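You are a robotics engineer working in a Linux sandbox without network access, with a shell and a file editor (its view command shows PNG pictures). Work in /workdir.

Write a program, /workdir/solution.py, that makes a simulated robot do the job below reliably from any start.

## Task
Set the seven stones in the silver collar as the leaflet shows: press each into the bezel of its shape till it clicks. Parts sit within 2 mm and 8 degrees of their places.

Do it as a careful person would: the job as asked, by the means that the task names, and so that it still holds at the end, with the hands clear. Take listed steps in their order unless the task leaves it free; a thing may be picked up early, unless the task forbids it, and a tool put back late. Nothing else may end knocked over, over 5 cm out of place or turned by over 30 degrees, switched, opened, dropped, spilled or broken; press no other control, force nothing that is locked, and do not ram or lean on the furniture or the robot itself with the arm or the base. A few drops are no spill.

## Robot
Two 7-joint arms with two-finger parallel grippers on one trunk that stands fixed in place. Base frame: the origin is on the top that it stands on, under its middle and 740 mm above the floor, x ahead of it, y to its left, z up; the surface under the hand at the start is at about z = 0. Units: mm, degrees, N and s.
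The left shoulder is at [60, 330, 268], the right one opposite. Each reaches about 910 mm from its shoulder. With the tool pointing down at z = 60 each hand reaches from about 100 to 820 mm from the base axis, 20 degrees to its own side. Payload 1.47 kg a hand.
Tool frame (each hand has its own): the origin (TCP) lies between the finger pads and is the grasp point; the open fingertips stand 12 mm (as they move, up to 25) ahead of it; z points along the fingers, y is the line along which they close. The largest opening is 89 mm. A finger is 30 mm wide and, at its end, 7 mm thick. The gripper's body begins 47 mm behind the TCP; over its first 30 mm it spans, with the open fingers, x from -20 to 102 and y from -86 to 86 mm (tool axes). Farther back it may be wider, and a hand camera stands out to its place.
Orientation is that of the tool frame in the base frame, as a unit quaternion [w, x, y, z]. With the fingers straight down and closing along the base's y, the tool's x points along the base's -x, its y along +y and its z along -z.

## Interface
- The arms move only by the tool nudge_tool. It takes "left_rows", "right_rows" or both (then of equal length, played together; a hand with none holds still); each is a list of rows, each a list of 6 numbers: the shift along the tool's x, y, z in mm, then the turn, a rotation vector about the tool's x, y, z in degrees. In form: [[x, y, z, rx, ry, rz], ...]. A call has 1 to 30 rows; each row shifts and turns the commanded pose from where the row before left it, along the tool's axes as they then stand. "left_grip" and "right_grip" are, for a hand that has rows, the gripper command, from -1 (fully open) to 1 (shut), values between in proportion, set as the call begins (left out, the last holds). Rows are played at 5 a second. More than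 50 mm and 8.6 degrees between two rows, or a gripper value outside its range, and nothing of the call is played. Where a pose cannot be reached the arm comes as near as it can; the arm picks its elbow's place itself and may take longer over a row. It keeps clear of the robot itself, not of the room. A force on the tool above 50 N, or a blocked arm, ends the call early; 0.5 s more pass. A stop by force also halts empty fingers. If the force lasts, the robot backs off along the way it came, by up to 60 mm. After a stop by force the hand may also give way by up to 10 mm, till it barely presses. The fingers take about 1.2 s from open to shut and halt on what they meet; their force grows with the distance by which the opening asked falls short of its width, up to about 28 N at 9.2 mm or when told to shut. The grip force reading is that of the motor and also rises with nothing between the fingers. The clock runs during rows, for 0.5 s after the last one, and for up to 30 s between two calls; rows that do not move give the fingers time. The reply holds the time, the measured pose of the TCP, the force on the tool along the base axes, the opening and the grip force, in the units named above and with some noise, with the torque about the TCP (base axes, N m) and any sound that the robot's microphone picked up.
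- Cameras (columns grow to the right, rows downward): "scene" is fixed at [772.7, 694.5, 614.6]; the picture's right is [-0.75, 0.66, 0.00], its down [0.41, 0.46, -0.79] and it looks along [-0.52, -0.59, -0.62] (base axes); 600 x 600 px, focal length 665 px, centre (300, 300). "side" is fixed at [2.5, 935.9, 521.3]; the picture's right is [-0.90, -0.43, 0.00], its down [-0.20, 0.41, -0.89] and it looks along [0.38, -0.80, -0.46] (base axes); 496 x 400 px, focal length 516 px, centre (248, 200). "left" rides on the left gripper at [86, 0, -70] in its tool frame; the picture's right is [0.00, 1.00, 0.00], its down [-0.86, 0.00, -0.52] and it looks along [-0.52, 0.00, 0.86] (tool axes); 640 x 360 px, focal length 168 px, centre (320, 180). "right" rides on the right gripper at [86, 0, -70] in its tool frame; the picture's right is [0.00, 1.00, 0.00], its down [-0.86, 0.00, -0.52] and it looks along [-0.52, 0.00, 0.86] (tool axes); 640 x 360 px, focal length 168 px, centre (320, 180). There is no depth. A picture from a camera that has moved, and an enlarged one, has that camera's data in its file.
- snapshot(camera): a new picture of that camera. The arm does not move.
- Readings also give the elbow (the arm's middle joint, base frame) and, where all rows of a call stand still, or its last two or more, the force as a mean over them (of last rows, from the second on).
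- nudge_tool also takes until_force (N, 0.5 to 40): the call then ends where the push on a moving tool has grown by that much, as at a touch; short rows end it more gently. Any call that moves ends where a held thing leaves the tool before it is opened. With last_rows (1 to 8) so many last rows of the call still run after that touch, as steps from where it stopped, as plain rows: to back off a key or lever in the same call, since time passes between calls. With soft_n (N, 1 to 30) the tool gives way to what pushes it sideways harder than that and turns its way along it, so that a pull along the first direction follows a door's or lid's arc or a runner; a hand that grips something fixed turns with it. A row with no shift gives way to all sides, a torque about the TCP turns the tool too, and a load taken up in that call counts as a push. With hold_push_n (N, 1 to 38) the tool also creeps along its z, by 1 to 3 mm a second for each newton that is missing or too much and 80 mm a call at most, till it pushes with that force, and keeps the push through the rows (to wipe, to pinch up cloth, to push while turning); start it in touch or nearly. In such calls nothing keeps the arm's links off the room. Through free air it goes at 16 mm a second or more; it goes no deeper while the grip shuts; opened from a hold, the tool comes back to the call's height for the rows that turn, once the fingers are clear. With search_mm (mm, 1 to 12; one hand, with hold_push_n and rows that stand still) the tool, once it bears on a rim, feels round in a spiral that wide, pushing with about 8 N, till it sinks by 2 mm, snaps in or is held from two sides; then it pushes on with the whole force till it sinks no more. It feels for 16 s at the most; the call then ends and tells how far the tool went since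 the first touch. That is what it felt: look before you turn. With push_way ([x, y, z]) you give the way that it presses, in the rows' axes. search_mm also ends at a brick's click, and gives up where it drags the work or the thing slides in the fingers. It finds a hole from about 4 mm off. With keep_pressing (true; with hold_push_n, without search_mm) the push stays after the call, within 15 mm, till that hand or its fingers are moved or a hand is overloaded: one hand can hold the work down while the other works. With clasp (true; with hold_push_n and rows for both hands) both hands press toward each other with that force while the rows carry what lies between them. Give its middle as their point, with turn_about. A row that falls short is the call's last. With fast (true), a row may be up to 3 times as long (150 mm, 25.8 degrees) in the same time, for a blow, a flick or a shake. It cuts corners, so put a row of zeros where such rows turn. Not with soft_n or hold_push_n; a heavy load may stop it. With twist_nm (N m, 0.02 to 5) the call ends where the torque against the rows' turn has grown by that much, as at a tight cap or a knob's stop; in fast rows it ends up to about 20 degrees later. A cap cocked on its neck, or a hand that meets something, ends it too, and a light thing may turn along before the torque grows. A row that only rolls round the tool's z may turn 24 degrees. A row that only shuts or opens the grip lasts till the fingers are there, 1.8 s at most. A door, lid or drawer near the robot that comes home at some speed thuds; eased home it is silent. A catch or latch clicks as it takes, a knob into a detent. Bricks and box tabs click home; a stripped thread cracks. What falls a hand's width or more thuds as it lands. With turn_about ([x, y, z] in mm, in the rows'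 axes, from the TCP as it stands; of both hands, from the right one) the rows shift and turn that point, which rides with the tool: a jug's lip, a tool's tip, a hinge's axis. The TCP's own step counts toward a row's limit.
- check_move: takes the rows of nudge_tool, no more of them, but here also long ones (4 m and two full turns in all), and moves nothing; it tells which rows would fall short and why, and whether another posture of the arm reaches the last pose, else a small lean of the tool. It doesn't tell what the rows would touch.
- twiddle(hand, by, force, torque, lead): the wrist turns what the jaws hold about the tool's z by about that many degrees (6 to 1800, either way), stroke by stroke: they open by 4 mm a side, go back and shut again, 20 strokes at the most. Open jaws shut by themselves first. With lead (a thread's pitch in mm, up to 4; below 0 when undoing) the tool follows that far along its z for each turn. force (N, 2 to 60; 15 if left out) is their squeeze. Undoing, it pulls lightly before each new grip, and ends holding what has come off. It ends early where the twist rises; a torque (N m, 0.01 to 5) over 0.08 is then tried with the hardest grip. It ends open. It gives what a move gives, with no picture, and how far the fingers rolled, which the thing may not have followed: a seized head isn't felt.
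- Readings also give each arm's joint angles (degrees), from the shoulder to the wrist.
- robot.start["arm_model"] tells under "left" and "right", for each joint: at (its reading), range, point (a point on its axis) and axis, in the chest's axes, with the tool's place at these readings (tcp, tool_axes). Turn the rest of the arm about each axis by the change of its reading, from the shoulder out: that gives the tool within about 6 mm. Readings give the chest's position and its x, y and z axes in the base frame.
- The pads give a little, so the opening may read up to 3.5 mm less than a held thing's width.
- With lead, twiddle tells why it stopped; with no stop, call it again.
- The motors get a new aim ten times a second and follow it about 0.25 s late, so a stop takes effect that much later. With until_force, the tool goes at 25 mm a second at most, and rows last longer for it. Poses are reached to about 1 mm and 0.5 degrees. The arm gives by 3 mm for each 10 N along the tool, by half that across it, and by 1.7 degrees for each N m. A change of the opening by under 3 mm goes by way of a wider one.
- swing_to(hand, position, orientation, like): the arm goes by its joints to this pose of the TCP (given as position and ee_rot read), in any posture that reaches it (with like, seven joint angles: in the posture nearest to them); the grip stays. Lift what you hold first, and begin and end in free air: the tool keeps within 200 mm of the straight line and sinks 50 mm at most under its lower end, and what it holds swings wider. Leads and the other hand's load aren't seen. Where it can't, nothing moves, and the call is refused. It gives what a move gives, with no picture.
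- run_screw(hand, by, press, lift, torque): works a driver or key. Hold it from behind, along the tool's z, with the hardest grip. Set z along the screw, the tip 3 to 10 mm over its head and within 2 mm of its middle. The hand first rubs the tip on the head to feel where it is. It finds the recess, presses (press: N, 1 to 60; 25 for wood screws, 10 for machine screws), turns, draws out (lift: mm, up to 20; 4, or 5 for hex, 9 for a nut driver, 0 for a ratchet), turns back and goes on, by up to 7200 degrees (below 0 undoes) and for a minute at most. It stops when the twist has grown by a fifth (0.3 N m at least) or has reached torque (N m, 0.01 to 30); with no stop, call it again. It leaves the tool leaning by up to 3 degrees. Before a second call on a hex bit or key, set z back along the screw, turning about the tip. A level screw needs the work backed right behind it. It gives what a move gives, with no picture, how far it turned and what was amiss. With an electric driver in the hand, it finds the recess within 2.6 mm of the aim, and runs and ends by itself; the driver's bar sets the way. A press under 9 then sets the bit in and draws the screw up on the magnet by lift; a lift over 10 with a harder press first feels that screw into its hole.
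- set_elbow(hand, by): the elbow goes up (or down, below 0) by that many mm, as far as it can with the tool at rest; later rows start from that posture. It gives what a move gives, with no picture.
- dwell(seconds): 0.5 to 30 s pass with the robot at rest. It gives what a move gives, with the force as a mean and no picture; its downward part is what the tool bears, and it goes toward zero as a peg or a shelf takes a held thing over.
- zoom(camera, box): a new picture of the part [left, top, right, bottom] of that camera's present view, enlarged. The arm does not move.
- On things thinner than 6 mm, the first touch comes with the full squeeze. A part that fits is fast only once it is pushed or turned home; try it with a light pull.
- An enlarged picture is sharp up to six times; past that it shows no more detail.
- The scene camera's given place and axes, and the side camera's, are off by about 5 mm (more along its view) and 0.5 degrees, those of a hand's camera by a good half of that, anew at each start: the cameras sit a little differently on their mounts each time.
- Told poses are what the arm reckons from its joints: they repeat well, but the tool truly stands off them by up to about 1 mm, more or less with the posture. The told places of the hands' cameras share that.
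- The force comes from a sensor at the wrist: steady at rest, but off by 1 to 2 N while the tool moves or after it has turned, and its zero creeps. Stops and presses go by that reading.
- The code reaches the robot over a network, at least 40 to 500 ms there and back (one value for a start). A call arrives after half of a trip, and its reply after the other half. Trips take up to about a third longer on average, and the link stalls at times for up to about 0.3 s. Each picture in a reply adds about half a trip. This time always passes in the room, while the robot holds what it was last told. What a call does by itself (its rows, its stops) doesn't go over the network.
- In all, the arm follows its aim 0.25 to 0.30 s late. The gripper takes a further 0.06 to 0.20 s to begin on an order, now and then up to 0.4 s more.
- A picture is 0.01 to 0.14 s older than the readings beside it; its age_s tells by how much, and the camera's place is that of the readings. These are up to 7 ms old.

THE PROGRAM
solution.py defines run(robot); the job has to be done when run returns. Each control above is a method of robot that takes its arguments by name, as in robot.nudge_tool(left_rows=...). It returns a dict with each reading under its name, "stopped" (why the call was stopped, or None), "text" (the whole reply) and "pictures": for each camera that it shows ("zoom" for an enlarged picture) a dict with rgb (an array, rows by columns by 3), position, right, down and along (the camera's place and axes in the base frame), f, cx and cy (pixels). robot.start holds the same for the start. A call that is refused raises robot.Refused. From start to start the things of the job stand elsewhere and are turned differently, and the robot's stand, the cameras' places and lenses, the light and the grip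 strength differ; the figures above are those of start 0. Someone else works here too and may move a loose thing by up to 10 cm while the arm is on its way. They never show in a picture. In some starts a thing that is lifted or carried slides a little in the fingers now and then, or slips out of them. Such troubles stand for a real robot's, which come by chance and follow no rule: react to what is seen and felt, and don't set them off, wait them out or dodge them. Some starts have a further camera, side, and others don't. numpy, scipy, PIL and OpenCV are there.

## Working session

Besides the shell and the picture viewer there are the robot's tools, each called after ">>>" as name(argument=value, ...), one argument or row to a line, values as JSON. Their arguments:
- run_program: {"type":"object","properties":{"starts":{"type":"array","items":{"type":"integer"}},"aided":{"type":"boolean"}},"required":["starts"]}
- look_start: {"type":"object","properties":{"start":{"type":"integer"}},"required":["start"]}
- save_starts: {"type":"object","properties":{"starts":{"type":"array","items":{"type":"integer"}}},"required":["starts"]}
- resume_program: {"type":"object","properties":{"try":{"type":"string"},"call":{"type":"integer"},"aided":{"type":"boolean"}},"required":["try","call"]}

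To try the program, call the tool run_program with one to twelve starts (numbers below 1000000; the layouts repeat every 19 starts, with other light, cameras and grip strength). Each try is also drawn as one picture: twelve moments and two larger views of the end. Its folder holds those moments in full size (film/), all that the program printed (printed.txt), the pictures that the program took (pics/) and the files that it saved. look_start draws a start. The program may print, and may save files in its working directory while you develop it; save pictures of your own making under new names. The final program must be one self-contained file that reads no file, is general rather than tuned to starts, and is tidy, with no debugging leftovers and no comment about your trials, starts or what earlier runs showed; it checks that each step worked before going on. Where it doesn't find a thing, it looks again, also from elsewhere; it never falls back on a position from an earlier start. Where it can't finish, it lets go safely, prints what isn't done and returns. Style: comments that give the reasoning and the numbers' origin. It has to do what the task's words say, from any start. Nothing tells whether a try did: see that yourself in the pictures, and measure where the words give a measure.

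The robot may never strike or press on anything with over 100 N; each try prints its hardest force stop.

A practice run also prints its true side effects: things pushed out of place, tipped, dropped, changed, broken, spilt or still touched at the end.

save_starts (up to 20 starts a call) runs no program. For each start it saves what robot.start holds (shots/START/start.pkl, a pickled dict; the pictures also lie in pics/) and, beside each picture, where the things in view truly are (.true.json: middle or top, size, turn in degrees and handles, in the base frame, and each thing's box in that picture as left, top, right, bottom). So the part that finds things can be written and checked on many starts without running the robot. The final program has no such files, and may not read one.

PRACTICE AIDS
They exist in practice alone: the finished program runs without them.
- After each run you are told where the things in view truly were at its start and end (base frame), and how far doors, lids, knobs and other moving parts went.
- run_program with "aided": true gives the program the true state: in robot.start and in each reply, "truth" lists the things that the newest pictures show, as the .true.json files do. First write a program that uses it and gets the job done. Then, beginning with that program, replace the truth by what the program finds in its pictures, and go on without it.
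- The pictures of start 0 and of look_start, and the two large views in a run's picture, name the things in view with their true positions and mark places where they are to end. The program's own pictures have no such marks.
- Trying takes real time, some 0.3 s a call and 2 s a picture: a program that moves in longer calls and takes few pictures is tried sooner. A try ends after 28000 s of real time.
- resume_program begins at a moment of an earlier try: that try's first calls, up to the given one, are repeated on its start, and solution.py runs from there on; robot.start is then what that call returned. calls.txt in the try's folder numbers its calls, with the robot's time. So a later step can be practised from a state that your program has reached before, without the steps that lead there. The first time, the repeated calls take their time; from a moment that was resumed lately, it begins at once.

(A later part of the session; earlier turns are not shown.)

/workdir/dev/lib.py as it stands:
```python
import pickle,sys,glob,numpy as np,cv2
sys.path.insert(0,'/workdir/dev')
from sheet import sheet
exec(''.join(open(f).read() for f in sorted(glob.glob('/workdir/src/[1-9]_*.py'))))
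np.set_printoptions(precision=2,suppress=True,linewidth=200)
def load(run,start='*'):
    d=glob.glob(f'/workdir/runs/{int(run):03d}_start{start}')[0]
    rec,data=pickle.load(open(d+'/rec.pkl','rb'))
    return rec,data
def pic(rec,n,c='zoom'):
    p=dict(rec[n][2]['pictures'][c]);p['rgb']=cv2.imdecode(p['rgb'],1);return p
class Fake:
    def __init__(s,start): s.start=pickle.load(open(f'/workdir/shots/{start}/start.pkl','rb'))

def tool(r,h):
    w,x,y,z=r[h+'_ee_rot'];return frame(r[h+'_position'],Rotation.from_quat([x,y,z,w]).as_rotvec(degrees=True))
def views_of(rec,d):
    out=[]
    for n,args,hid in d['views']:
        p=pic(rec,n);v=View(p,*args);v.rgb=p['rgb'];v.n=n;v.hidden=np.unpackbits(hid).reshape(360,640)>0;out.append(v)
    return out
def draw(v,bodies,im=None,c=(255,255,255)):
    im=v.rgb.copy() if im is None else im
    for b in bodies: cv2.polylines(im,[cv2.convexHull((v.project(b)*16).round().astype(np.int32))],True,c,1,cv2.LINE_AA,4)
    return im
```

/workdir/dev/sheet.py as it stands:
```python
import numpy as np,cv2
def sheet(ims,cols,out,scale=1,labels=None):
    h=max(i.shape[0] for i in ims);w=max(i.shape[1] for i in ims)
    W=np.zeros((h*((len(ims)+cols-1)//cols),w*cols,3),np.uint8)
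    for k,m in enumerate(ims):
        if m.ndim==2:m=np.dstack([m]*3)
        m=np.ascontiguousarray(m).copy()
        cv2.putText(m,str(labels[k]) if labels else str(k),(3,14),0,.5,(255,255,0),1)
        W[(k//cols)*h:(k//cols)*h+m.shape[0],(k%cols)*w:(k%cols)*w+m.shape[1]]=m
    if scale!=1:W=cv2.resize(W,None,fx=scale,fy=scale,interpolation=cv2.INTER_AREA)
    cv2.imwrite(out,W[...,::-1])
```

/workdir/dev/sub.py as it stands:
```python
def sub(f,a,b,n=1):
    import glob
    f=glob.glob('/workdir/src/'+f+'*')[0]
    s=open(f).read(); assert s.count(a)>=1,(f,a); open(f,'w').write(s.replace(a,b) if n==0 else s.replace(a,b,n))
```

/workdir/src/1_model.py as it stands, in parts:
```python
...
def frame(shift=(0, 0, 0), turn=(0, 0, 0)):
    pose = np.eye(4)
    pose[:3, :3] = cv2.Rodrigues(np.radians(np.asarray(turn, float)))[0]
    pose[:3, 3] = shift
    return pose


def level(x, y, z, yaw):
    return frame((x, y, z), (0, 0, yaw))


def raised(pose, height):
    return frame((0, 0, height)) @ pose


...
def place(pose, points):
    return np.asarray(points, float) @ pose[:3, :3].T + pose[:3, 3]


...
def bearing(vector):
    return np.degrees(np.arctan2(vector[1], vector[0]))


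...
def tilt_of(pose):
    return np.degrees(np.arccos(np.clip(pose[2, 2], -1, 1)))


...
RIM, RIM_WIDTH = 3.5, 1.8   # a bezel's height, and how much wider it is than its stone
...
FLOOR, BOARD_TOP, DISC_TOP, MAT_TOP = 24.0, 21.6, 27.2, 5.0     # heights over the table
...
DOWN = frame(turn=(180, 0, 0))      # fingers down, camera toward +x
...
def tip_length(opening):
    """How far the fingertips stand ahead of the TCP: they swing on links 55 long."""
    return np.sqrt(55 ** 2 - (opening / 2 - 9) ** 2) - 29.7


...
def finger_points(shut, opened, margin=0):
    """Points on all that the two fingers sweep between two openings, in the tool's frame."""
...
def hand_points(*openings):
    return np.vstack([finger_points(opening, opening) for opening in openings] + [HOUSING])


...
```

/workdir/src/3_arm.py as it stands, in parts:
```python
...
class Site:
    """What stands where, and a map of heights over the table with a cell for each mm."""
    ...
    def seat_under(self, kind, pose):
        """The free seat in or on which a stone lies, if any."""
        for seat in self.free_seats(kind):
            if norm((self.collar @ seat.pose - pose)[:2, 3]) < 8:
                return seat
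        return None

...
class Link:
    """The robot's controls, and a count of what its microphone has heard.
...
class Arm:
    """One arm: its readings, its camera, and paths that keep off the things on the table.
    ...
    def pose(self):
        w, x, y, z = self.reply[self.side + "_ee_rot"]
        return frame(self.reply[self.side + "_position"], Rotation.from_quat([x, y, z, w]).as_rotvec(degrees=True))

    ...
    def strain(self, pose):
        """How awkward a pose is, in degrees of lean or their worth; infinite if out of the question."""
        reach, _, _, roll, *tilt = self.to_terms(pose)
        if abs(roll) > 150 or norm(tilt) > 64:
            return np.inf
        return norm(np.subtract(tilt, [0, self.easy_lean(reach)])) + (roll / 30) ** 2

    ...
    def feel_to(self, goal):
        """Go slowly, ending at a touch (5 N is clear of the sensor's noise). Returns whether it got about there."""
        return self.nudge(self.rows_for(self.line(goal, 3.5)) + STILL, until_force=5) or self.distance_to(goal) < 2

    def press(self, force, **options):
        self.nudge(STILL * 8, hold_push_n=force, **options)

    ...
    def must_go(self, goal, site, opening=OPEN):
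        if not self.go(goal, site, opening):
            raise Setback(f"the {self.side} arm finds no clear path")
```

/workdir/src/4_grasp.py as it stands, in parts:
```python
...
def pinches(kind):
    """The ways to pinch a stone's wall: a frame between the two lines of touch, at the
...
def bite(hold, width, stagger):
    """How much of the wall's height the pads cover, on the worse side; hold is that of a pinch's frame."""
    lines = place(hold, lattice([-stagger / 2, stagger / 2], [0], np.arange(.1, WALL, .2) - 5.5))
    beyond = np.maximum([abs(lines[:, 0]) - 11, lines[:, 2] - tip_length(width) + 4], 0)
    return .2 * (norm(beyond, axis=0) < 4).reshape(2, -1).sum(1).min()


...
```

View /workdir/runs/025_start1009/film.png

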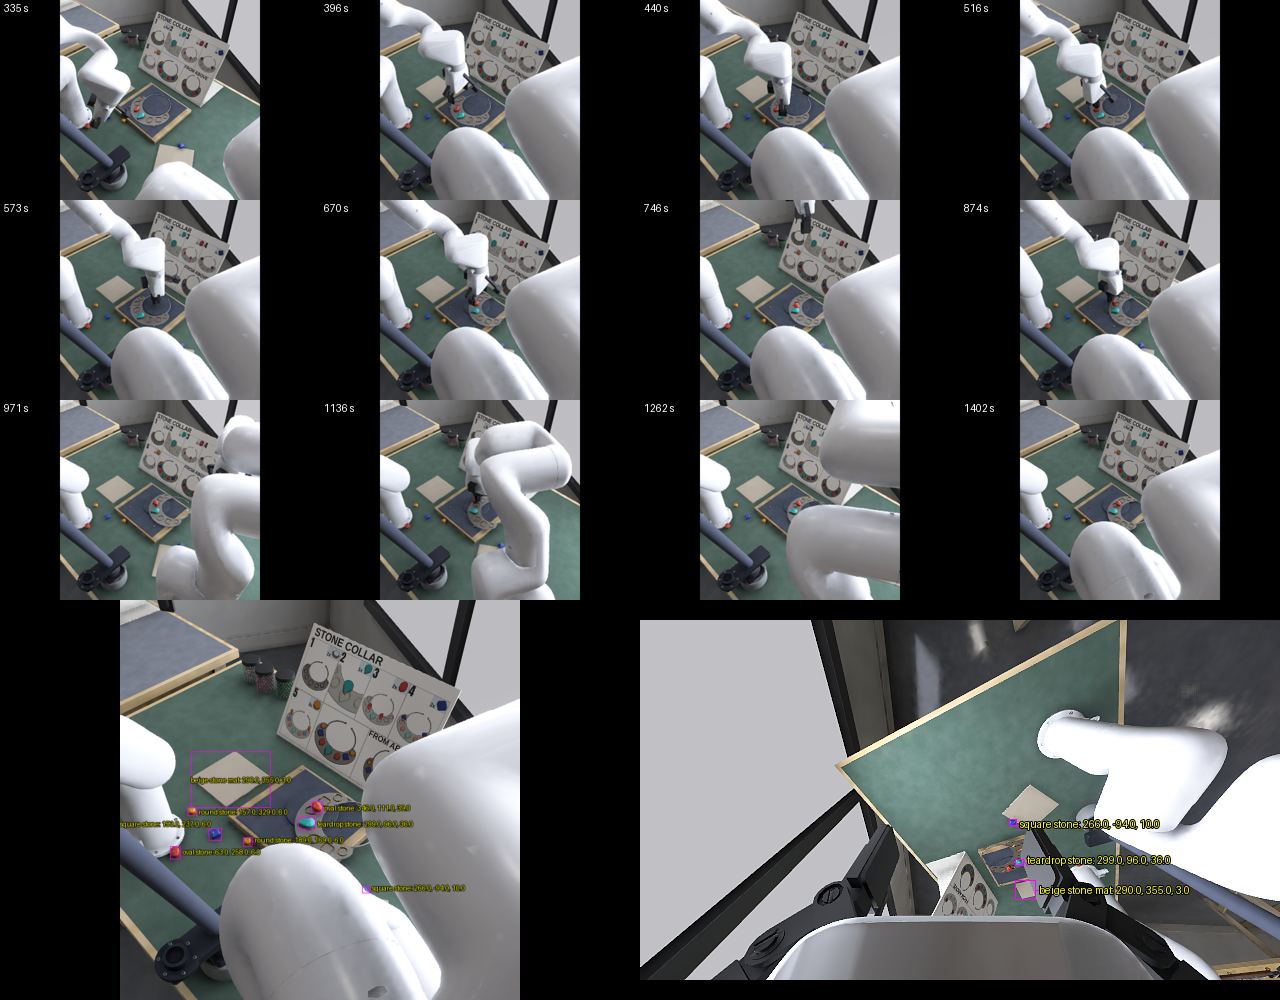

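```bash
cd /workdir/dev; python3 - <<'E'
from sub import sub
sub('5','''        arm.must_go(raised(home, 8), self.site, 0)
        arm.press(force)
''','''        arm.must_go(raised(home, 8), self.site, 0)
        arm.feel_to(home)       # a hard press that begins in free air overshoots
        arm.press(force)
''')
sub('5','''        # A stone that lies down in a bezel is pressed once more; else it gets a better look on the disc.
        seat = site.seat_under(kind, pose)
        if seat and stone.tries == 1 and pose[2, 3] < FLOOR + RIM / 2 and tilt_of(pose) < 8:
''','''        # A stone that lies down in a bezel is pressed once more; else it gets a better look
        # on the disc. But one that has clicked must stay: it would lift the collar with it.
        seat = site.seat_under(kind, pose)
        if seat and (self.link.clicked or stone.tries == 1 and pose[2, 3] < FLOOR + RIM / 2 and tilt_of(pose) < 8):
''')
E
cat > t21.py <<'E'
from lib import *
R=Fake(2);a=Arm(Link(R),'left')
site=Site(level(251,120,24,0),level(483,189,0,0),[a.shoulder])
for kind,p in (('oval',level(63,258,0,-119)),('round',level(63,258,0,0))):
  out=[]
  for middle,width,stagger in pinches(kind):
    for lean in range(-60,61,5):
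      axes = DOWN @ frame(turn=(0, lean, 0)) @ frame((0, 0, -tip_length(width)))
      if a.strain(p@middle@axes)>90: continue
      for aside in np.arange(-10,11,1):
        for depth in np.arange(-1,4,.5):
          tool = axes @ frame((aside, 0, depth + stagger / 2 * abs(axes[0, 2])));T=p@middle@tool
          b=bite(inv(tool),width,stagger)
          if b<1.9 or norm(T[:2,3]-a.shoulder)<80: continue
          if place(T,finger_points(width,width+5,1.2))[:,2].min()<.8: continue
          P=place(T,hand_points(width+5));r=norm(P[:,:2]-a.shoulder,axis=1)-np.interp(P[:, 2], [9, 11, 25, 60], [65, 54, 54, 88])
          out.append((r.min(),P[r.argmin(),2],bearing(T[:,0]),lean,aside,depth,b,width,stagger))
  print(np.array(sorted(out)[::-1][:12]))
E
python3 t21.py; grep -B8 "^\[444 .*PLAN lay" ../runs/025_start1009/log.txt | cut -c1-200
```

```text
[[   3.15   23.1   -89.    -50.    -10.     -0.5     2.2    22.2     7.41]
 [   1.86   21.79  -89.    -45.    -10.     -0.5     2.2    22.2     7.41]
 [   1.16    8.88  -89.    -45.    -10.      0.      2.8    22.2     7.41]
 [   0.62    8.71 -104.    -60.    -10.     -0.5     2.     20.6     4.6 ]
 [   0.45   23.   -104.    -50.     -9.     -0.5     2.2    20.6     4.6 ]
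 [   0.44    8.46 -104.    -55.    -10.     -0.5     2.     20.6     4.6 ]
 [   0.03    8.17 -104.    -55.    -10.      0.      2.8    20.6     4.6 ]
 [  -0.23   23.02  -74.    -50.    -10.     -0.5     2.2    24.3     7.85]
 [  -0.26   26.49 -104.    -50.    -10.     -0.5     2.2    20.6     4.6 ]
 [  -0.58   23.44 -104.    -50.    -10.      0.      3.     20.6     4.6 ]
 [  -0.92   21.76 -104.    -45.     -9.     -0.5     2.2    20.6     4.6 ]
 [  -0.96   23.12 -104.    -50.    -10.      0.5     3.6    20.6     4.6 ]]
[[  6.15   8.81 -90.   -60.    -9.    -0.5    2.    18.     0.  ]
 [  5.85  23.33 -90.   -50.    -8.    -0.5    2.2   18.     0.  ]
 [  5.77  27.77 -90.   -55.    -9.    -0.5    2.    18.     0.  ]
 [  5.72   8.56 -90.   -60.    -9.     0.     3.    18.     0.  ]
 [  5.62  29.43 -90.   -60.   -10.    -0.5    2.    18.     0.  ]
 [  5.48  23.01 -90.   -50.    -8.     0.     3.    18.     0.  ]
 [  5.47   8.4  -90.   -55.    -9.     0.     2.8   18.     0.  ]
 [  5.44  29.18 -90.   -60.   -10.     0.     3.    18.     0.  ]
 [  5.25  28.93 -90.   -60.   -10.     0.5    4.    18.     0.  ]
 [  5.06   8.11 -90.   -55.    -9.     0.5    3.8   18.     0.  ]
 [  4.82   8.9  -90.   -45.    -7.    -0.5    2.2   18.     0.  ]
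 [  4.82  26.81 -90.   -50.    -9.    -0.5    2.2   18.     0.  ]]
[444 913s]     edges [-0.41 -2.48  3.86 -0.14  0.06 -1.83] 0.82
[444 913s]     edges [-0.09 -0.33 -0.73 -0.23 -1.57 -3.51] 0.81
[444 913s]     edges [ 0.99  4.05 -4.63  7.86 -3.83 -7.41] 0.67
[444 913s]     edges [-0.07 -0.07 -1.03  0.67  0.37 -0.37] 0.82
[444 913s]     edges [-0.52  0.74 -0.14  3.99  3.2  -0.15] 0.54
[444 913s]     edges [ 0.05  0.05  1.07  0.61 -0.45 -0.19] 0.95
[444 913s] STONE oval [ 63.06 257.76   6.79] yaw -118.4 tilt 2.1 | err [ 0.06 -0.24  0.79] dyaw 0.6 truetilt 0 cpu 0.5
[444 913s] PLAN set left None cpu 0.0
[444 913s] PLAN lay left None cpu 2.4
```

```bash
cd /workdir; wc -l src/*; cat src/1_model.py src/3_arm.py
```

```text
  199 src/1_model.py
  357 src/2_vision.py
  449 src/3_arm.py
  190 src/4_grasp.py
  364 src/5_job.py
   96 src/hooks.py
 1655 total
"""Set the seven stones in the silver collar, in the leaflet's order.

Both hands look over the table from above and calibrate their cameras on the
collar. Then each stone is measured from close by, gripped high on its wall,
lined up with its bezel by sight, put into it and pressed home with the shut
fingertips till it has clicked. A stone that cannot be gripped that way where it
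lies, or that lies overturned, is first brought onto its base on the flat disc
in the middle of the board. Units: mm, degrees, N. A pose is a 4 x 4 matrix.
"""
from contextlib import suppress
from dataclasses import dataclass, replace
from functools import lru_cache
from itertools import islice, product

import cv2
import numpy as np
from numpy.linalg import inv, norm
from scipy.ndimage import gaussian_filter1d, map_coordinates
from scipy.spatial.transform import Rotation


class Setback(Exception):
    """A step did not work out; the job looks again and tries anew."""


# ---------------------------------------------------------------- geometry

def frame(shift=(0, 0, 0), turn=(0, 0, 0)):
    pose = np.eye(4)
    pose[:3, :3] = cv2.Rodrigues(np.radians(np.asarray(turn, float)))[0]
    pose[:3, 3] = shift
    return pose


def level(x, y, z, yaw):
    return frame((x, y, z), (0, 0, yaw))


def raised(pose, height):
    return frame((0, 0, height)) @ pose


def withdrawn(tool, height):
    """A tool's pose, drawn back along its fingers till it is that much higher."""
    return tool @ frame((0, 0, height / tool[2, 2]))


def place(pose, points):
    return np.asarray(points, float) @ pose[:3, :3].T + pose[:3, 3]


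def step_between(a, b):
    """The shift and turn that lead from pose a to pose b, in a's axes."""
    step = inv(a) @ b
    return np.r_[step[:3, 3], Rotation.from_matrix(step[:3, :3]).as_rotvec(degrees=True)]


def turn_onto(a, b):
    """The shortest turn that takes direction a to direction b."""
    axis = np.cross(a, b)
    return axis / max(norm(axis), 1e-9) * np.degrees(np.arctan2(norm(axis), np.dot(a, b)))


def bearing(vector):
    return np.degrees(np.arctan2(vector[1], vector[0]))


def heading(angle):
    angle = np.radians(angle)
    return np.stack([np.cos(angle), np.sin(angle)], -1)


def wrap(angle, period=360):
    return (angle + period / 2) % period - period / 2


def tilt_of(pose):
    return np.degrees(np.arccos(np.clip(pose[2, 2], -1, 1)))


def at_height(outline, z):
    return np.c_[outline, np.full(len(outline), float(z))]


def lattice(*axes):
    return np.stack(np.meshgrid(*axes, indexing="ij"), -1).reshape(-1, len(axes)).astype(float)


def solve(misfit, x, spread, rounds=5):
    """Gauss-Newton with Cauchy weights; spread is how far each unknown may stray from 0."""
    prior = np.diag(1 / np.square(spread, dtype=float))
    for _ in range(rounds):
        r = misfit(x)
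        slope = np.stack([(misfit(x + d) - r) / 1e-3 for d in 1e-3 * np.eye(len(x))], 1)
        weighted = slope.T / (1 + r * r)
        x = x - np.linalg.solve(weighted @ slope + prior, weighted @ r + prior @ x)
    return x


# ---------------------------------------------------------------- the parts
# All sizes are the parts' own, measured in close pictures and by touch.

NORMALS = heading(np.arange(3.75, 360, 7.5))
WALL, TOP = 8.5, 12.6       # a stone is an upright wall with a low dome on it
MIDDLE = np.array([0, 0, 6.0])
RIM, RIM_WIDTH = 3.5, 1.8   # a bezel's height, and how much wider it is than its stone
SYMMETRY = {"teardrop": 360, "oval": 180, "square": 90, "round": 15}


def outline_of(kind):
    """For each of NORMALS, the stone's outermost point that way."""
    if kind == "round":
        return 9 * NORMALS
    if kind == "oval":
        return NORMALS * [14 ** 2, 10 ** 2] / norm(NORMALS * [14, 10], axis=1)[:, None]
    if kind == "square":    # 20.7 wide, with rounded corners
        return 7.5 * np.sign(NORMALS) + 2.85 * NORMALS
    belly, point = 13.5 * NORMALS, 3 * NORMALS - [20.5, 0]
    return np.where(((point - belly) * NORMALS).sum(1, keepdims=True) > 0, point, belly)


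def body_of(outline):
    dome = [at_height(outline * c, WALL + (TOP - WALL) * s) for c, s in heading(np.arange(0, 90, 20))]
    return np.vstack([at_height(outline, 0)] + dome)


OUTLINE = {kind: outline_of(kind) for kind in SYMMETRY}
BODY = {kind: body_of(OUTLINE[kind]) for kind in SYMMETRY}


class Seat:
    """A bezel: the pose of its stone and its own outer wall, in the collar's frame."""

    def __init__(self, kind, x, y, yaw=0):
        self.kind, self.pose = kind, level(x, y, 0, yaw)
        outer = OUTLINE[kind] + RIM_WIDTH * NORMALS
        self.wall = place(self.pose, np.vstack([at_height(outer, 0), at_height(outer, RIM)]))
        self.stone = place(self.pose, BODY[kind])


# The collar's frame lies on the floor of the teardrop's bezel, with x toward the
# neck opening. The seats are listed in the order of the leaflet's steps.
SEATS = [Seat("teardrop", 0, 0),
         Seat("oval", 8.8, 40.9), Seat("oval", 8.8, -40.9),
         Seat("square", 36.7, 66.9, 45), Seat("square", 36.7, -66.9, 45),
         Seat("round", 68.5, 76.2), Seat("round", 68.5, -76.2)]
FLOOR, BOARD_TOP, DISC_TOP, MAT_TOP = 24.0, 21.6, 27.2, 5.0     # heights over the table
BOARD = lattice([-52, 186], [-131, 131])
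PLATE = NORMALS * [89, 95.5] + [58, 0]
DISC_MIDDLE, DISC_RADIUS = np.array([88.0, 0]), 60
PINS = [3.5 * NORMALS + [-1.5, side * 77] for side in (1, -1)]

# The leaflet's frame lies in the middle of its foot, with x toward its back.
LEAFLET_HALF, LEAFLET_DEPTH, LEAFLET_TOP, LEAFLET_RUN = 210, 193, 265, 153
LEAFLET = np.array([(x, y, z) for y in (-LEAFLET_HALF, LEAFLET_HALF)
                    for x, z in ((0, 0), (LEAFLET_DEPTH, 0), (LEAFLET_RUN, LEAFLET_TOP))], float)

# ---------------------------------------------------------------- the hand

OPEN, RELEASE = 88.9, 5             # the widest opening, and by how much the fingers open to let go
DOWN = frame(turn=(180, 0, 0))      # fingers down, camera toward +x
# The gripper's body and its camera, in the tool's frame.
HOUSING = np.vstack([lattice([-38, 0, 38], [-30, 0, 30], [-150, -100, -55]),
                     lattice([-20, 20], [-60, 60], [-150, -100, -55]),
                     lattice([65, 88, 110], [-24, 0, 24], [-110, -85, -60])])


def tip_length(opening):
    """How far the fingertips stand ahead of the TCP: they swing on links 55 long."""
    return np.sqrt(55 ** 2 - (opening / 2 - 9) ** 2) - 29.7


@lru_cache(None)
def finger_points(shut, opened, margin=0):
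    """Points on all that the two fingers sweep between two openings, in the tool's frame."""
    tip, wide = tip_length(shut), 15 + margin
    # A finger is 30 wide with rounded corners, 7 thick at its end and thicker from 18 up.
    edge = [(x, 0) for x in np.linspace(4 - wide, wide - 4, 9)]
    edge += [(side * (wide - cut), up) for side in (1, -1) for cut, up in ((1.2, 1.2), (0, 4), (0, 10))]
    end = [(x, y, tip - up) for x, up in edge for y in np.linspace(shut / 2, opened / 2 + 7 + margin, 5)]
    root = [(x, opened / 2 + out + margin, tip - up)
            for x in (-wide, 0, wide) for out, up in ((14, 18), (25, 38), (42, 68))]
    one = np.array(end + root)
    return np.vstack([one, one * [1, -1, 1]])


def hand_points(*openings):
    return np.vstack([finger_points(opening, opening) for opening in openings] + [HOUSING])


def finger_blocks(opening):
    """Convex blocks that cover the fingers in the hand's own picture."""
    tip, half = tip_length(opening), opening / 2
    blocks = [lattice([-16, 16], [half - 1.2, half + 8], [-50, tip + .5]),
              lattice([-16, 16], [half, half + 15], [-50, tip - 14]),
              lattice([-18, 18], [half, half + 45], [-50, tip - 34])]
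    return [block * [1, side, 1] for block in blocks for side in (1, -1)]


# ---------------------------------------------------------------- the workplace

@dataclass(eq=False)
class Stone:
    """A loose stone: where it was last seen, how well, and how often it was tried there."""
    kind: str
    middle: np.ndarray
    weight: float = np.inf
    tries: int = 0


class Site:
    """What stands where, and a map of heights over the table with a cell for each mm."""
    CORNER, CELLS = np.array([-200, -1000]), (1300, 2000)

    def __init__(self, collar, leaflet, shoulders):
        self.collar = self.board = collar       # the collar has a little play on its board
        self.leaflet, self.shoulders = leaflet, shoulders
        self.filled, self.stones = [], []
        self.misses = []        # the tool's poses in the grasps that failed since a stone last came up
        self.mats = np.zeros(self.CELLS, np.float32)
        self.heights = None
        self.redraw()

    def free_seats(self, kind):
        return [seat for seat in SEATS if seat.kind == kind and seat not in self.filled]

    def seat_under(self, kind, pose):
        """The free seat in or on which a stone lies, if any."""
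        for seat in self.free_seats(kind):
            if norm((self.collar @ seat.pose - pose)[:2, 3]) < 8:
                return seat
        return None

    def set_stones(self):
        return [place(self.collar, seat.stone) for seat in self.filled]

    def in_reach(self, point):
        return point[0] > -30 and min(norm(point[:2] - shoulder) for shoulder in self.shoulders) < 900

    def on_board(self, point, margin):
        local = place(inv(self.board), point)[:2]
        return bool(np.all((local > BOARD.min(0) - margin) & (local < BOARD.max(0) + margin)))

    def board_block(self):
        return place(self.board, np.vstack([at_height(BOARD, -FLOOR), at_height(BOARD, 0)]))

    def cells(self, points):
        index = np.round(np.asarray(points)[..., :2] - self.CORNER).astype(int)
        index = np.clip(index, 0, np.array(self.CELLS) - 1)
        return index[..., 0], index[..., 1]

    def note_stones(self, views, near=None):
        """Bring the list of loose stones up to date, everywhere or only around a point."""
        fresh = []
        for kind, middle, weight in sorted((found for view in views for found in spot_stones(view, self)),
                                           key=lambda found: -found[2]):
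            if near is not None and norm(middle - near) > 170:      # farther off, the view is too flat
                continue
            # Two stones are never closer than a round one is wide.
            same = [stone for stone in fresh + self.stones if stone.kind == kind and norm(stone.middle - middle) < 17]
            stone = same[0] if same else Stone(kind, middle)
            if stone not in fresh:
                stone.middle, stone.weight = middle, weight
                fresh.append(stone)
        unseen = [stone for stone in self.stones if stone not in fresh]
        # Only close by does unseen mean gone; on the table, the board may be hiding it.
        self.stones = fresh + [stone for stone in unseen if near is None
                               or norm(stone.middle - near) > (120 if self.on_board(stone.middle, 0) else 70)
                               or not any(view.shows(stone.middle) for view in views)]

    def note_mats(self, views, stone):
        """Tell mat from bare table around a stone, and fill in what the stone hides."""
        span = np.arange(-45, 46)
        points = lattice(span, span, [MAT_TOP / 2]) + np.r_[np.round(stone.middle[:2]), 0]
        mat = table = 0
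        for view in views:
            own = cv2.dilate(view.stone_mask(stone.kind).astype(np.uint8), None,
                             iterations=int(2 * view.scale_at(stone.middle)) + 1) > 0
            pixels = view.project(points)
            mat = mat + np.nan_to_num(view.read(view.likeness(PAPER, .12) * ~own, pixels))
            table = table + np.nan_to_num(view.read(view.likeness(TABLE, .12) * ~own, pixels))
        lead = (mat - table).reshape(len(span), -1)
        lead = cv2.GaussianBlur(lead, (0, 0), 1) + .1 * cv2.GaussianBlur(lead, (0, 0), 7)
        self.mats[self.cells(points)] = MAT_TOP * (lead.ravel() > 0)

    def redraw(self, without=None):
        """Draw the height map anew, leaving out the stone that is being handled."""
        plate = np.minimum(PLATE, [DISC_MIDDLE[0] + 2, np.inf])
        shapes = [(place(self.board, at_height(outline, 0)), top) for outline, top in (
            (BOARD, BOARD_TOP), (plate, FLOOR), (DISC_MIDDLE + (DISC_RADIUS + 6) * NORMALS, DISC_TOP),
            (PINS[0], FLOOR + RIM), (PINS[1], FLOOR + RIM))]
        shapes += [(place(self.collar, seat.wall), FLOOR + RIM) for seat in SEATS]
        shapes += [(place(self.collar, seat.stone), FLOOR + TOP) for seat in self.filled]
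        shapes += [(stone.middle[:2] + (np.ptp(OUTLINE[stone.kind][:, 0]) / 2 + 3) * NORMALS, stone.middle[2] + 10)
                   for stone in self.stones if stone is not without]
        self.heights = self.mats.copy()
        for points, top in sorted(shapes, key=lambda shape: shape[1]):
            corners = np.stack(self.cells(points)[::-1], 1).astype(np.int32)
            cv2.fillConvexPoly(self.heights, cv2.convexHull(corners), float(top))

    def headroom(self, points):
        """The least height of these points over what lies beneath them."""
        return (points[:, 2] - self.heights[self.cells(points)]).min()

    def ground_around(self, body):
        """The heights around each of a body's points; edges in the map may be 3 off."""
        return np.array([self.heights[self.cells(body[:, :2] + 3 * way)] for way in NORMALS[::6]])

    def misfit_to_ground(self, body):
        """How far a body surely floats over, or is sunk in, the ground."""
        ground = self.ground_around(body)
        floating, sunk = (body[:, 2] - ground.max(0)).min(), (ground.min(0) - body[:, 2]).max()
        seats = place(self.collar, [seat.pose[:3, 3] for seat in SEATS])
        in_bezel = norm(seats - body.mean(0), axis=1).min() < 16    # the map has the bezels solid
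        return max(floating, sunk - RIM * in_bezel, 0)

    def height_over_ground(self, body):
        """The height of a body's lowest point over the level that it seems to rest on; 0 if none."""
        gap = min(body[:, 2].min() - np.unique(self.ground_around(body)), key=abs)
        return gap if abs(gap) < 3.5 else 0

    def leaflet_gap(self, points):
        x, y, z = place(inv(self.leaflet), points).T
        before = (z * LEAFLET_RUN - x * LEAFLET_TOP) / np.hypot(LEAFLET_RUN, LEAFLET_TOP)
        section = np.max([before, -x, x - LEAFLET_DEPTH, z - LEAFLET_TOP, 0 * x], 0)
        return np.hypot(section, np.maximum(abs(y) - LEAFLET_HALF, 0)).min()

    def clear_of_robot(self, points):
        """Whether the points keep off the arms' columns and the post between them."""
        low = points[points[:, 2] < 330]
        # A column is 48 in radius on a flange of 63; the robot itself lets only the fingertips come near.
< truncated lines 340-351 >
...heard.

    A stone snaps into its bezel, and pops if it comes loose again.
    """

    def __init__(self, robot):
        self.robot = robot
        self.snaps = self.pops = 0

    def call(self, control, **arguments):
        try:
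            reply = getattr(self.robot, control)(**arguments)
        except self.robot.Refused as refusal:
            raise Setback(f"the robot refused: {refusal}") from refusal
        heard = str(reply.get("heard", ""))
        self.snaps += heard.count("snap") + heard.count("click")
        self.pops += heard.count("pop")
        return reply

    @property
    def clicked(self):
        return self.snaps > self.pops

    def count_anew(self):
        self.snaps = self.pops = 0


class Arm:
    """One arm: its readings, its camera, and paths that keep off the things on the table.

    Paths are straight in the arm's own terms (reach, swing about the shoulder, height,
    roll of the camera away from outward, two tilts). So the hand goes round the arm's
    column, and the wrist never rolls through its stop, which lies toward the shoulder.
    """

    def __init__(self, link, side):
        start = link.robot.start
        self.call, self.side, self.reply = link.call, side, start
        self.grasp = None
        model = start["arm_model"][side]
        chest = np.eye(4)
        chest[:3] = np.c_[np.transpose(start["chest axes"]), start["chest position"]]
        self.zero, self.limits = np.array(model["at"]), np.array(model["range"])
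        self.points, self.axes = place(chest, model["point"]), np.array(model["axis"]) @ chest[:3, :3].T
        self.zero_tool = np.eye(4)
        self.zero_tool = inv(self.links(self.joints)[2]) @ self.pose    # so that the model gives the present pose
        self.shoulder = self.points[0, :2]
        self.roll_sign = -np.sign(self.axes[6] @ self.zero_tool[:3, 2])
        self.berth = 0      # how far it may swing out of the other arm's way
        self.lens = View(start["pictures"][side])
        # The camera's told place on the tool, and the correction that calibration finds for it.
        self.camera, self.mount = inv(self.pose) @ self.lens.pose, np.eye(4)
        self.table_tint = self.find_table_tint(self.lens)

    @staticmethod
    def find_table_tint(view):
        """The table is the greenest large surface below the hand."""
        pixels = view.project(lattice(np.arange(100, 600, 10), np.arange(-420, 420, 10), [0]))
        tints = np.stack([view.read(view.tint[..., c], pixels) for c in range(3)], 1)
        tints = tints[np.isfinite(tints[:, 0])]
        paleness = tints[:, 0] + tints[:, 1]
        return np.median(tints[paleness < np.percentile(paleness, 10) + .12], 0)

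    def note_room(self, view):
        """The arm swings outward only over more table: past its edge there may be a wall."""
        beside = lattice(np.arange(100, 500, 10), [self.shoulder[1] + 180 * np.sign(self.shoulder[1])], [0])
        if np.mean(view.read(view.likeness(TABLE), view.project(beside)) > .4) > .3:
            self.berth = 25

    # Readings

    @property
    def pose(self):
        w, x, y, z = self.reply[self.side + "_ee_rot"]
        return frame(self.reply[self.side + "_position"], Rotation.from_quat([x, y, z, w]).as_rotvec(degrees=True))

    @property
    def joints(self):
        return np.array(self.reply[self.side + "_joint angles"], float)

    @property
    def opening(self):
        return self.reply[self.side + "_grip_width"]

    @property
    def holding(self):
        return self.grasp is not None and self.opening > TOP - 2     # no stone is thinner than it is high

    def look(self, points):
        """A new picture, enlarged to hold these points; it is sharp up to six times."""
        size = np.array(self.lens.hidden.shape[::-1])
        pixels = np.clip(self.lens.pixels(place(inv(self.pose @ self.camera @ self.mount), points)), 0, size)
        half = size / 2 * np.clip((np.ptp(pixels, axis=0) / size).max(), 1 / 6, .9)
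        middle = np.clip((pixels.min(0) + pixels.max(0)) / 2, half, size - half)
        reply = self.call("zoom", camera=self.side, box=np.r_[middle - half, middle + half].round(2).tolist())
        view = View(reply["pictures"]["zoom"], self.table_tint, self.mount)
        view.hidden = view.cover([place(self.pose, block) for block in finger_blocks(self.opening)])
        return view

    # Planning

    def to_terms(self, pose):
        out = pose[:2, 3] - self.shoulder
        local = level(0, 0, 0, -bearing(out)) @ pose
        tilt = turn_onto([0, 0, -1], local[:3, 2])
        return np.r_[norm(out), bearing(out), pose[2, 3], bearing((frame(turn=-tilt) @ local)[:, 0]), tilt[:2]]

    def from_terms(self, terms):
        reach, swing, z, roll, *tilt = terms
        return level(*self.shoulder, 0, swing) @ frame((reach, 0, z), (*tilt, 0)) @ level(0, 0, 0, roll) @ DOWN

    def aloft(self, reach=280, swing=0, roll=90):
        """A pose far above all that stands on the table, by default the one to rest in.

        The angles count away from the other arm, the swing from the arm's berth.
        """
        side = np.sign(self.shoulder[1])
        return self.from_terms([reach, side * (self.berth + swing), 420, side * roll, 0, 0])

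    @staticmethod
    def easy_lean(reach):
        """Upright, the elbow is folded at a reach of 235 and straight at 700; beyond, the hand leans."""
        return .235 * max(260 - reach, 0) - min(.28 * max(reach - 680, 0), 50)

    def strain(self, pose):
        """How awkward a pose is, in degrees of lean or their worth; infinite if out of the question."""
        reach, _, _, roll, *tilt = self.to_terms(pose)
        if abs(roll) > 150 or norm(tilt) > 64:
            return np.inf
        return norm(np.subtract(tilt, [0, self.easy_lean(reach)])) + (roll / 30) ** 2

    def links(self, joints):
        """The joints' points and axes and the tool's pose at these angles."""
        moved, points, axes = np.eye(4), [], []
        for point, axis, angle in zip(self.points, self.axes, joints - self.zero):
            points.append(place(moved, point))
            axes.append(moved[:3, :3] @ axis)
            joint = frame(turn=axis * angle)
            joint[:3, 3] = point - joint[:3, :3] @ point
            moved = moved @ joint
        return np.array(points), np.array(axes), moved @ self.zero_tool

    def posture(self, pose, joints, site):
        """The angles near these that give the pose with the elbow up; None if strained or unclear."""
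        for _ in range(12):
            points, axes, tool = self.links(joints)
            turn = cv2.Rodrigues(pose[:3, :3] @ tool[:3, :3].T)[0].ravel()
            miss = np.r_[(pose[:3, 3] - tool[:3, 3]) / 200, turn]     # 200 mm weigh as one radian
            if norm(miss) < .005:
                break
            slope = np.vstack([np.cross(axes, tool[:3, 3] - points).T / 200, axes.T])
            back = slope.T @ inv(slope @ slope.T + 1e-3 * np.eye(6))
            relax = -.1 * np.radians(joints) * [0, 0, 1, 0, 0, 0, 0]
            change = back @ miss + relax - back @ slope @ relax
            joints = joints + np.degrees(change) * min(1, .4 / abs(change).max())
        else:
            return None
        if np.any(joints < self.limits[:, 0] + 6) or np.any(joints > self.limits[:, 1] - 6):
            return None
        # The elbow's housing stands out 55 farther along its axis than the forearm does.
        forearm = [np.linspace(points[3] + out * axes[3], points[4], 10) for out in (-55, 55)]
        spine = np.vstack([*forearm, np.linspace(place(pose, [0, 0, -247]), points[6], 3)])
        return joints if site.leaflet_gap(spine) > 75 else None     # the links are up to 60 in radius

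    def follow(self, poses, joints, site, hand, headroom):
        """The angles after going through these poses; None if the arm can't, or the hand's points touch."""
        for pose in poses:
            points = place(pose, hand)
            if site.leaflet_gap(points) < 8 or site.headroom(points) < headroom or not site.clear_of_robot(points):
                return None
        for pose in poses:
            joints = self.posture(pose, joints, site)
            if joints is None:
                break
        return joints

    def easy_joints(self, terms):
        """The angles at this swing and roll with the elbow up and the hand upright at mid reach."""
        return np.array([terms[1] * np.sign(self.axes[0, 2]), -10, 0, 143, 0, 47, terms[3] * self.roll_sign])

    def can_hold(self, pose, site, hand, headroom):
        """A quick test of one pose, come to from an easy upright one."""
        terms = self.to_terms(pose)
        easy = np.r_[380, terms[1], 150, terms[3], 0, 0]
        joints = self.easy_joints(terms)
        halfway = self.posture(self.from_terms((easy + terms) / 2), joints, site)
        return self.follow([pose], joints if halfway is None else halfway, site, hand, headroom) is not None

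    def stretch(self, corners):
        """Poses along straight lines between terms, well within a row (50 mm, 8.6 degrees) of each other."""
        poses = []
        for a, b in zip(corners, corners[1:]):
            coarse = [self.from_terms(terms) for terms in np.linspace(a, b, 7)]
            steps = np.array([step_between(p, q) for p, q in zip(coarse, coarse[1:])])
            pace = 25 if self.grasp else 40
            count = 6 * max(norm(steps[:, :3], axis=1).max() / pace, norm(steps[:, 3:], axis=1).max() / 8)
            poses += [self.from_terms(terms) for terms in np.linspace(a, b, int(count) + 2)[1:]]
        return poses

    def route(self, start, goal, joints, site, hand):
        """A clear path and the angles at its end, or None: direct, else drawn in and then also higher."""
        a, b = self.to_terms(start), self.to_terms(goal)
        ways = [[]]
        for z in (0, 150, 340):
            near_a, near_b = (np.r_[290, end[1], max(end[2], z), end[3], 0, 0] for end in (a, b))
            over_a, over_b = (np.r_[end[:2], max(end[2] + 30, z), end[3:]] for end in (a, b))
            ways += [[over_a, over_b], [near_a], [near_b], [near_a, near_b]]
        for way in ways:
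            poses = self.stretch([a, *way, b])
            end = self.follow(poses, joints, site, hand, 4)
            if end is not None:
                return poses, end
        return None

    def rows_for(self, poses):
        """Rows count from the measured pose, so that the arm's steady lag of about 1 drops out of short moves."""
        return [step_between(a, b).tolist() for a, b in zip([self.pose] + poses, poses)]

    def confirms(self, poses):
        """Whether the robot itself finds all these poses in reach."""
        picks = np.unique(np.linspace(0, len(poses) - 1, 30).round().astype(int))
        with suppress(Setback):
            reply = self.call("check_move", **{self.side + "_rows": self.rows_for([poses[i] for i in picks])})
            return "fall short" not in reply["text"]
        return False

    # Moving

    def nudge(self, rows, opening=None, **options):
        """Play rows. Returns whether they were played to the end."""
        if opening is not None:
            options[self.side + "_grip"] = float(np.clip(1 - 2 * opening / OPEN, -1, 1))
        self.reply = self.call("nudge_tool", **{self.side + "_rows": rows}, **options)
        if "leant on" in self.reply["text"]:
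            raise Setback(f"the {self.side} arm touched something")
        if self.grasp and not self.holding:
            raise Setback(f"the {self.grasp.kind} stone is no longer in the fingers")
        return not self.reply["stopped"]

    def distance_to(self, pose):
        return norm(self.pose[:3, 3] - pose[:3, 3])

    def travel(self, poses, opening=None):
        for first in range(0, len(poses), 29):
            part = poses[first:first + 29]
            if not self.nudge(self.rows_for(part) + STILL, opening) or self.distance_to(part[-1]) > 10:
                raise Setback(f"the {self.side} arm did not get there ({self.reply['stopped'] or 'out of reach'})")

    def line(self, goal, pace=20):
        step = step_between(self.pose, goal)
        count = int(max(norm(step[:3]) / pace, norm(step[3:]) / 6)) + 1
        return [self.pose @ frame(step[:3] * i / count, step[3:] * i / count) for i in range(1, count + 1)]

    def feel_to(self, goal):
        """Go slowly, ending at a touch (5 N is clear of the sensor's noise). Returns whether it got about there."""
        return self.nudge(self.rows_for(self.line(goal, 3.5)) + STILL, until_force=5) or self.distance_to(goal) < 2

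    def press(self, force, **options):
        self.nudge(STILL * 8, hold_push_n=force, **options)

    def let_go(self):
        """Open just enough to be free of the stone: there may be other stones close by."""
        self.grasp = None
        self.nudge(STILL, self.opening + RELEASE)

    def rise(self, z=80):
        if self.pose[2, 3] < z - 3:
            self.travel(self.line(withdrawn(self.pose, z - self.pose[2, 3])))

    def raise_elbow(self):
        """As the hand rolls, the arm lets its elbow sag to one side, where there may be a wall."""
        points = self.links(self.joints)[0]
        across = heading(bearing(points[4, :2] - self.shoulder) + 90)
        if abs((points[3, :2] - self.shoulder) @ across) > 45:
            with suppress(Setback):
                self.reply = self.call("set_elbow", hand=self.side, by=150)

    def soar(self, goal):
        """Go to a pose aloft while the room is still unknown: elbow up, then straight up."""
        self.raise_elbow()
        start = self.to_terms(self.pose)
        start[3] = self.roll_sign * self.joints[6] + wrap(start[3] - self.roll_sign * self.joints[6])
        above = np.r_[start[:2], max(start[2], 360), start[3:]]
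        self.travel(self.stretch([start, above, self.to_terms(goal)]), OPEN)

    def untwist(self):
        """Take the easy posture again; only for a hand that is aloft."""
        self.reply = self.call("swing_to", hand=self.side, position=self.reply[self.side + "_position"],
                               orientation=self.reply[self.side + "_ee_rot"],
                               like=self.easy_joints(self.to_terms(self.pose)).tolist())

    def go(self, goal, site, opening=OPEN):
        """Go there by a clear path. Returns False, with the hand unmoved, if there is none."""
        self.raise_elbow()
        hand = self.grasp.points() if self.grasp else hand_points(opening)
        found = self.route(self.pose, goal, self.joints, site, hand)
        if found is None or not self.confirms(found[0]):
            return False
        for part in np.array_split(found[0], len(found[0]) // 10 + 1):
            self.travel(list(part), None if self.grasp else opening)
            self.raise_elbow()
        return True

    def must_go(self, goal, site, opening=OPEN):
        if not self.go(goal, site, opening):
            raise Setback(f"the {self.side} arm finds no clear path")
```

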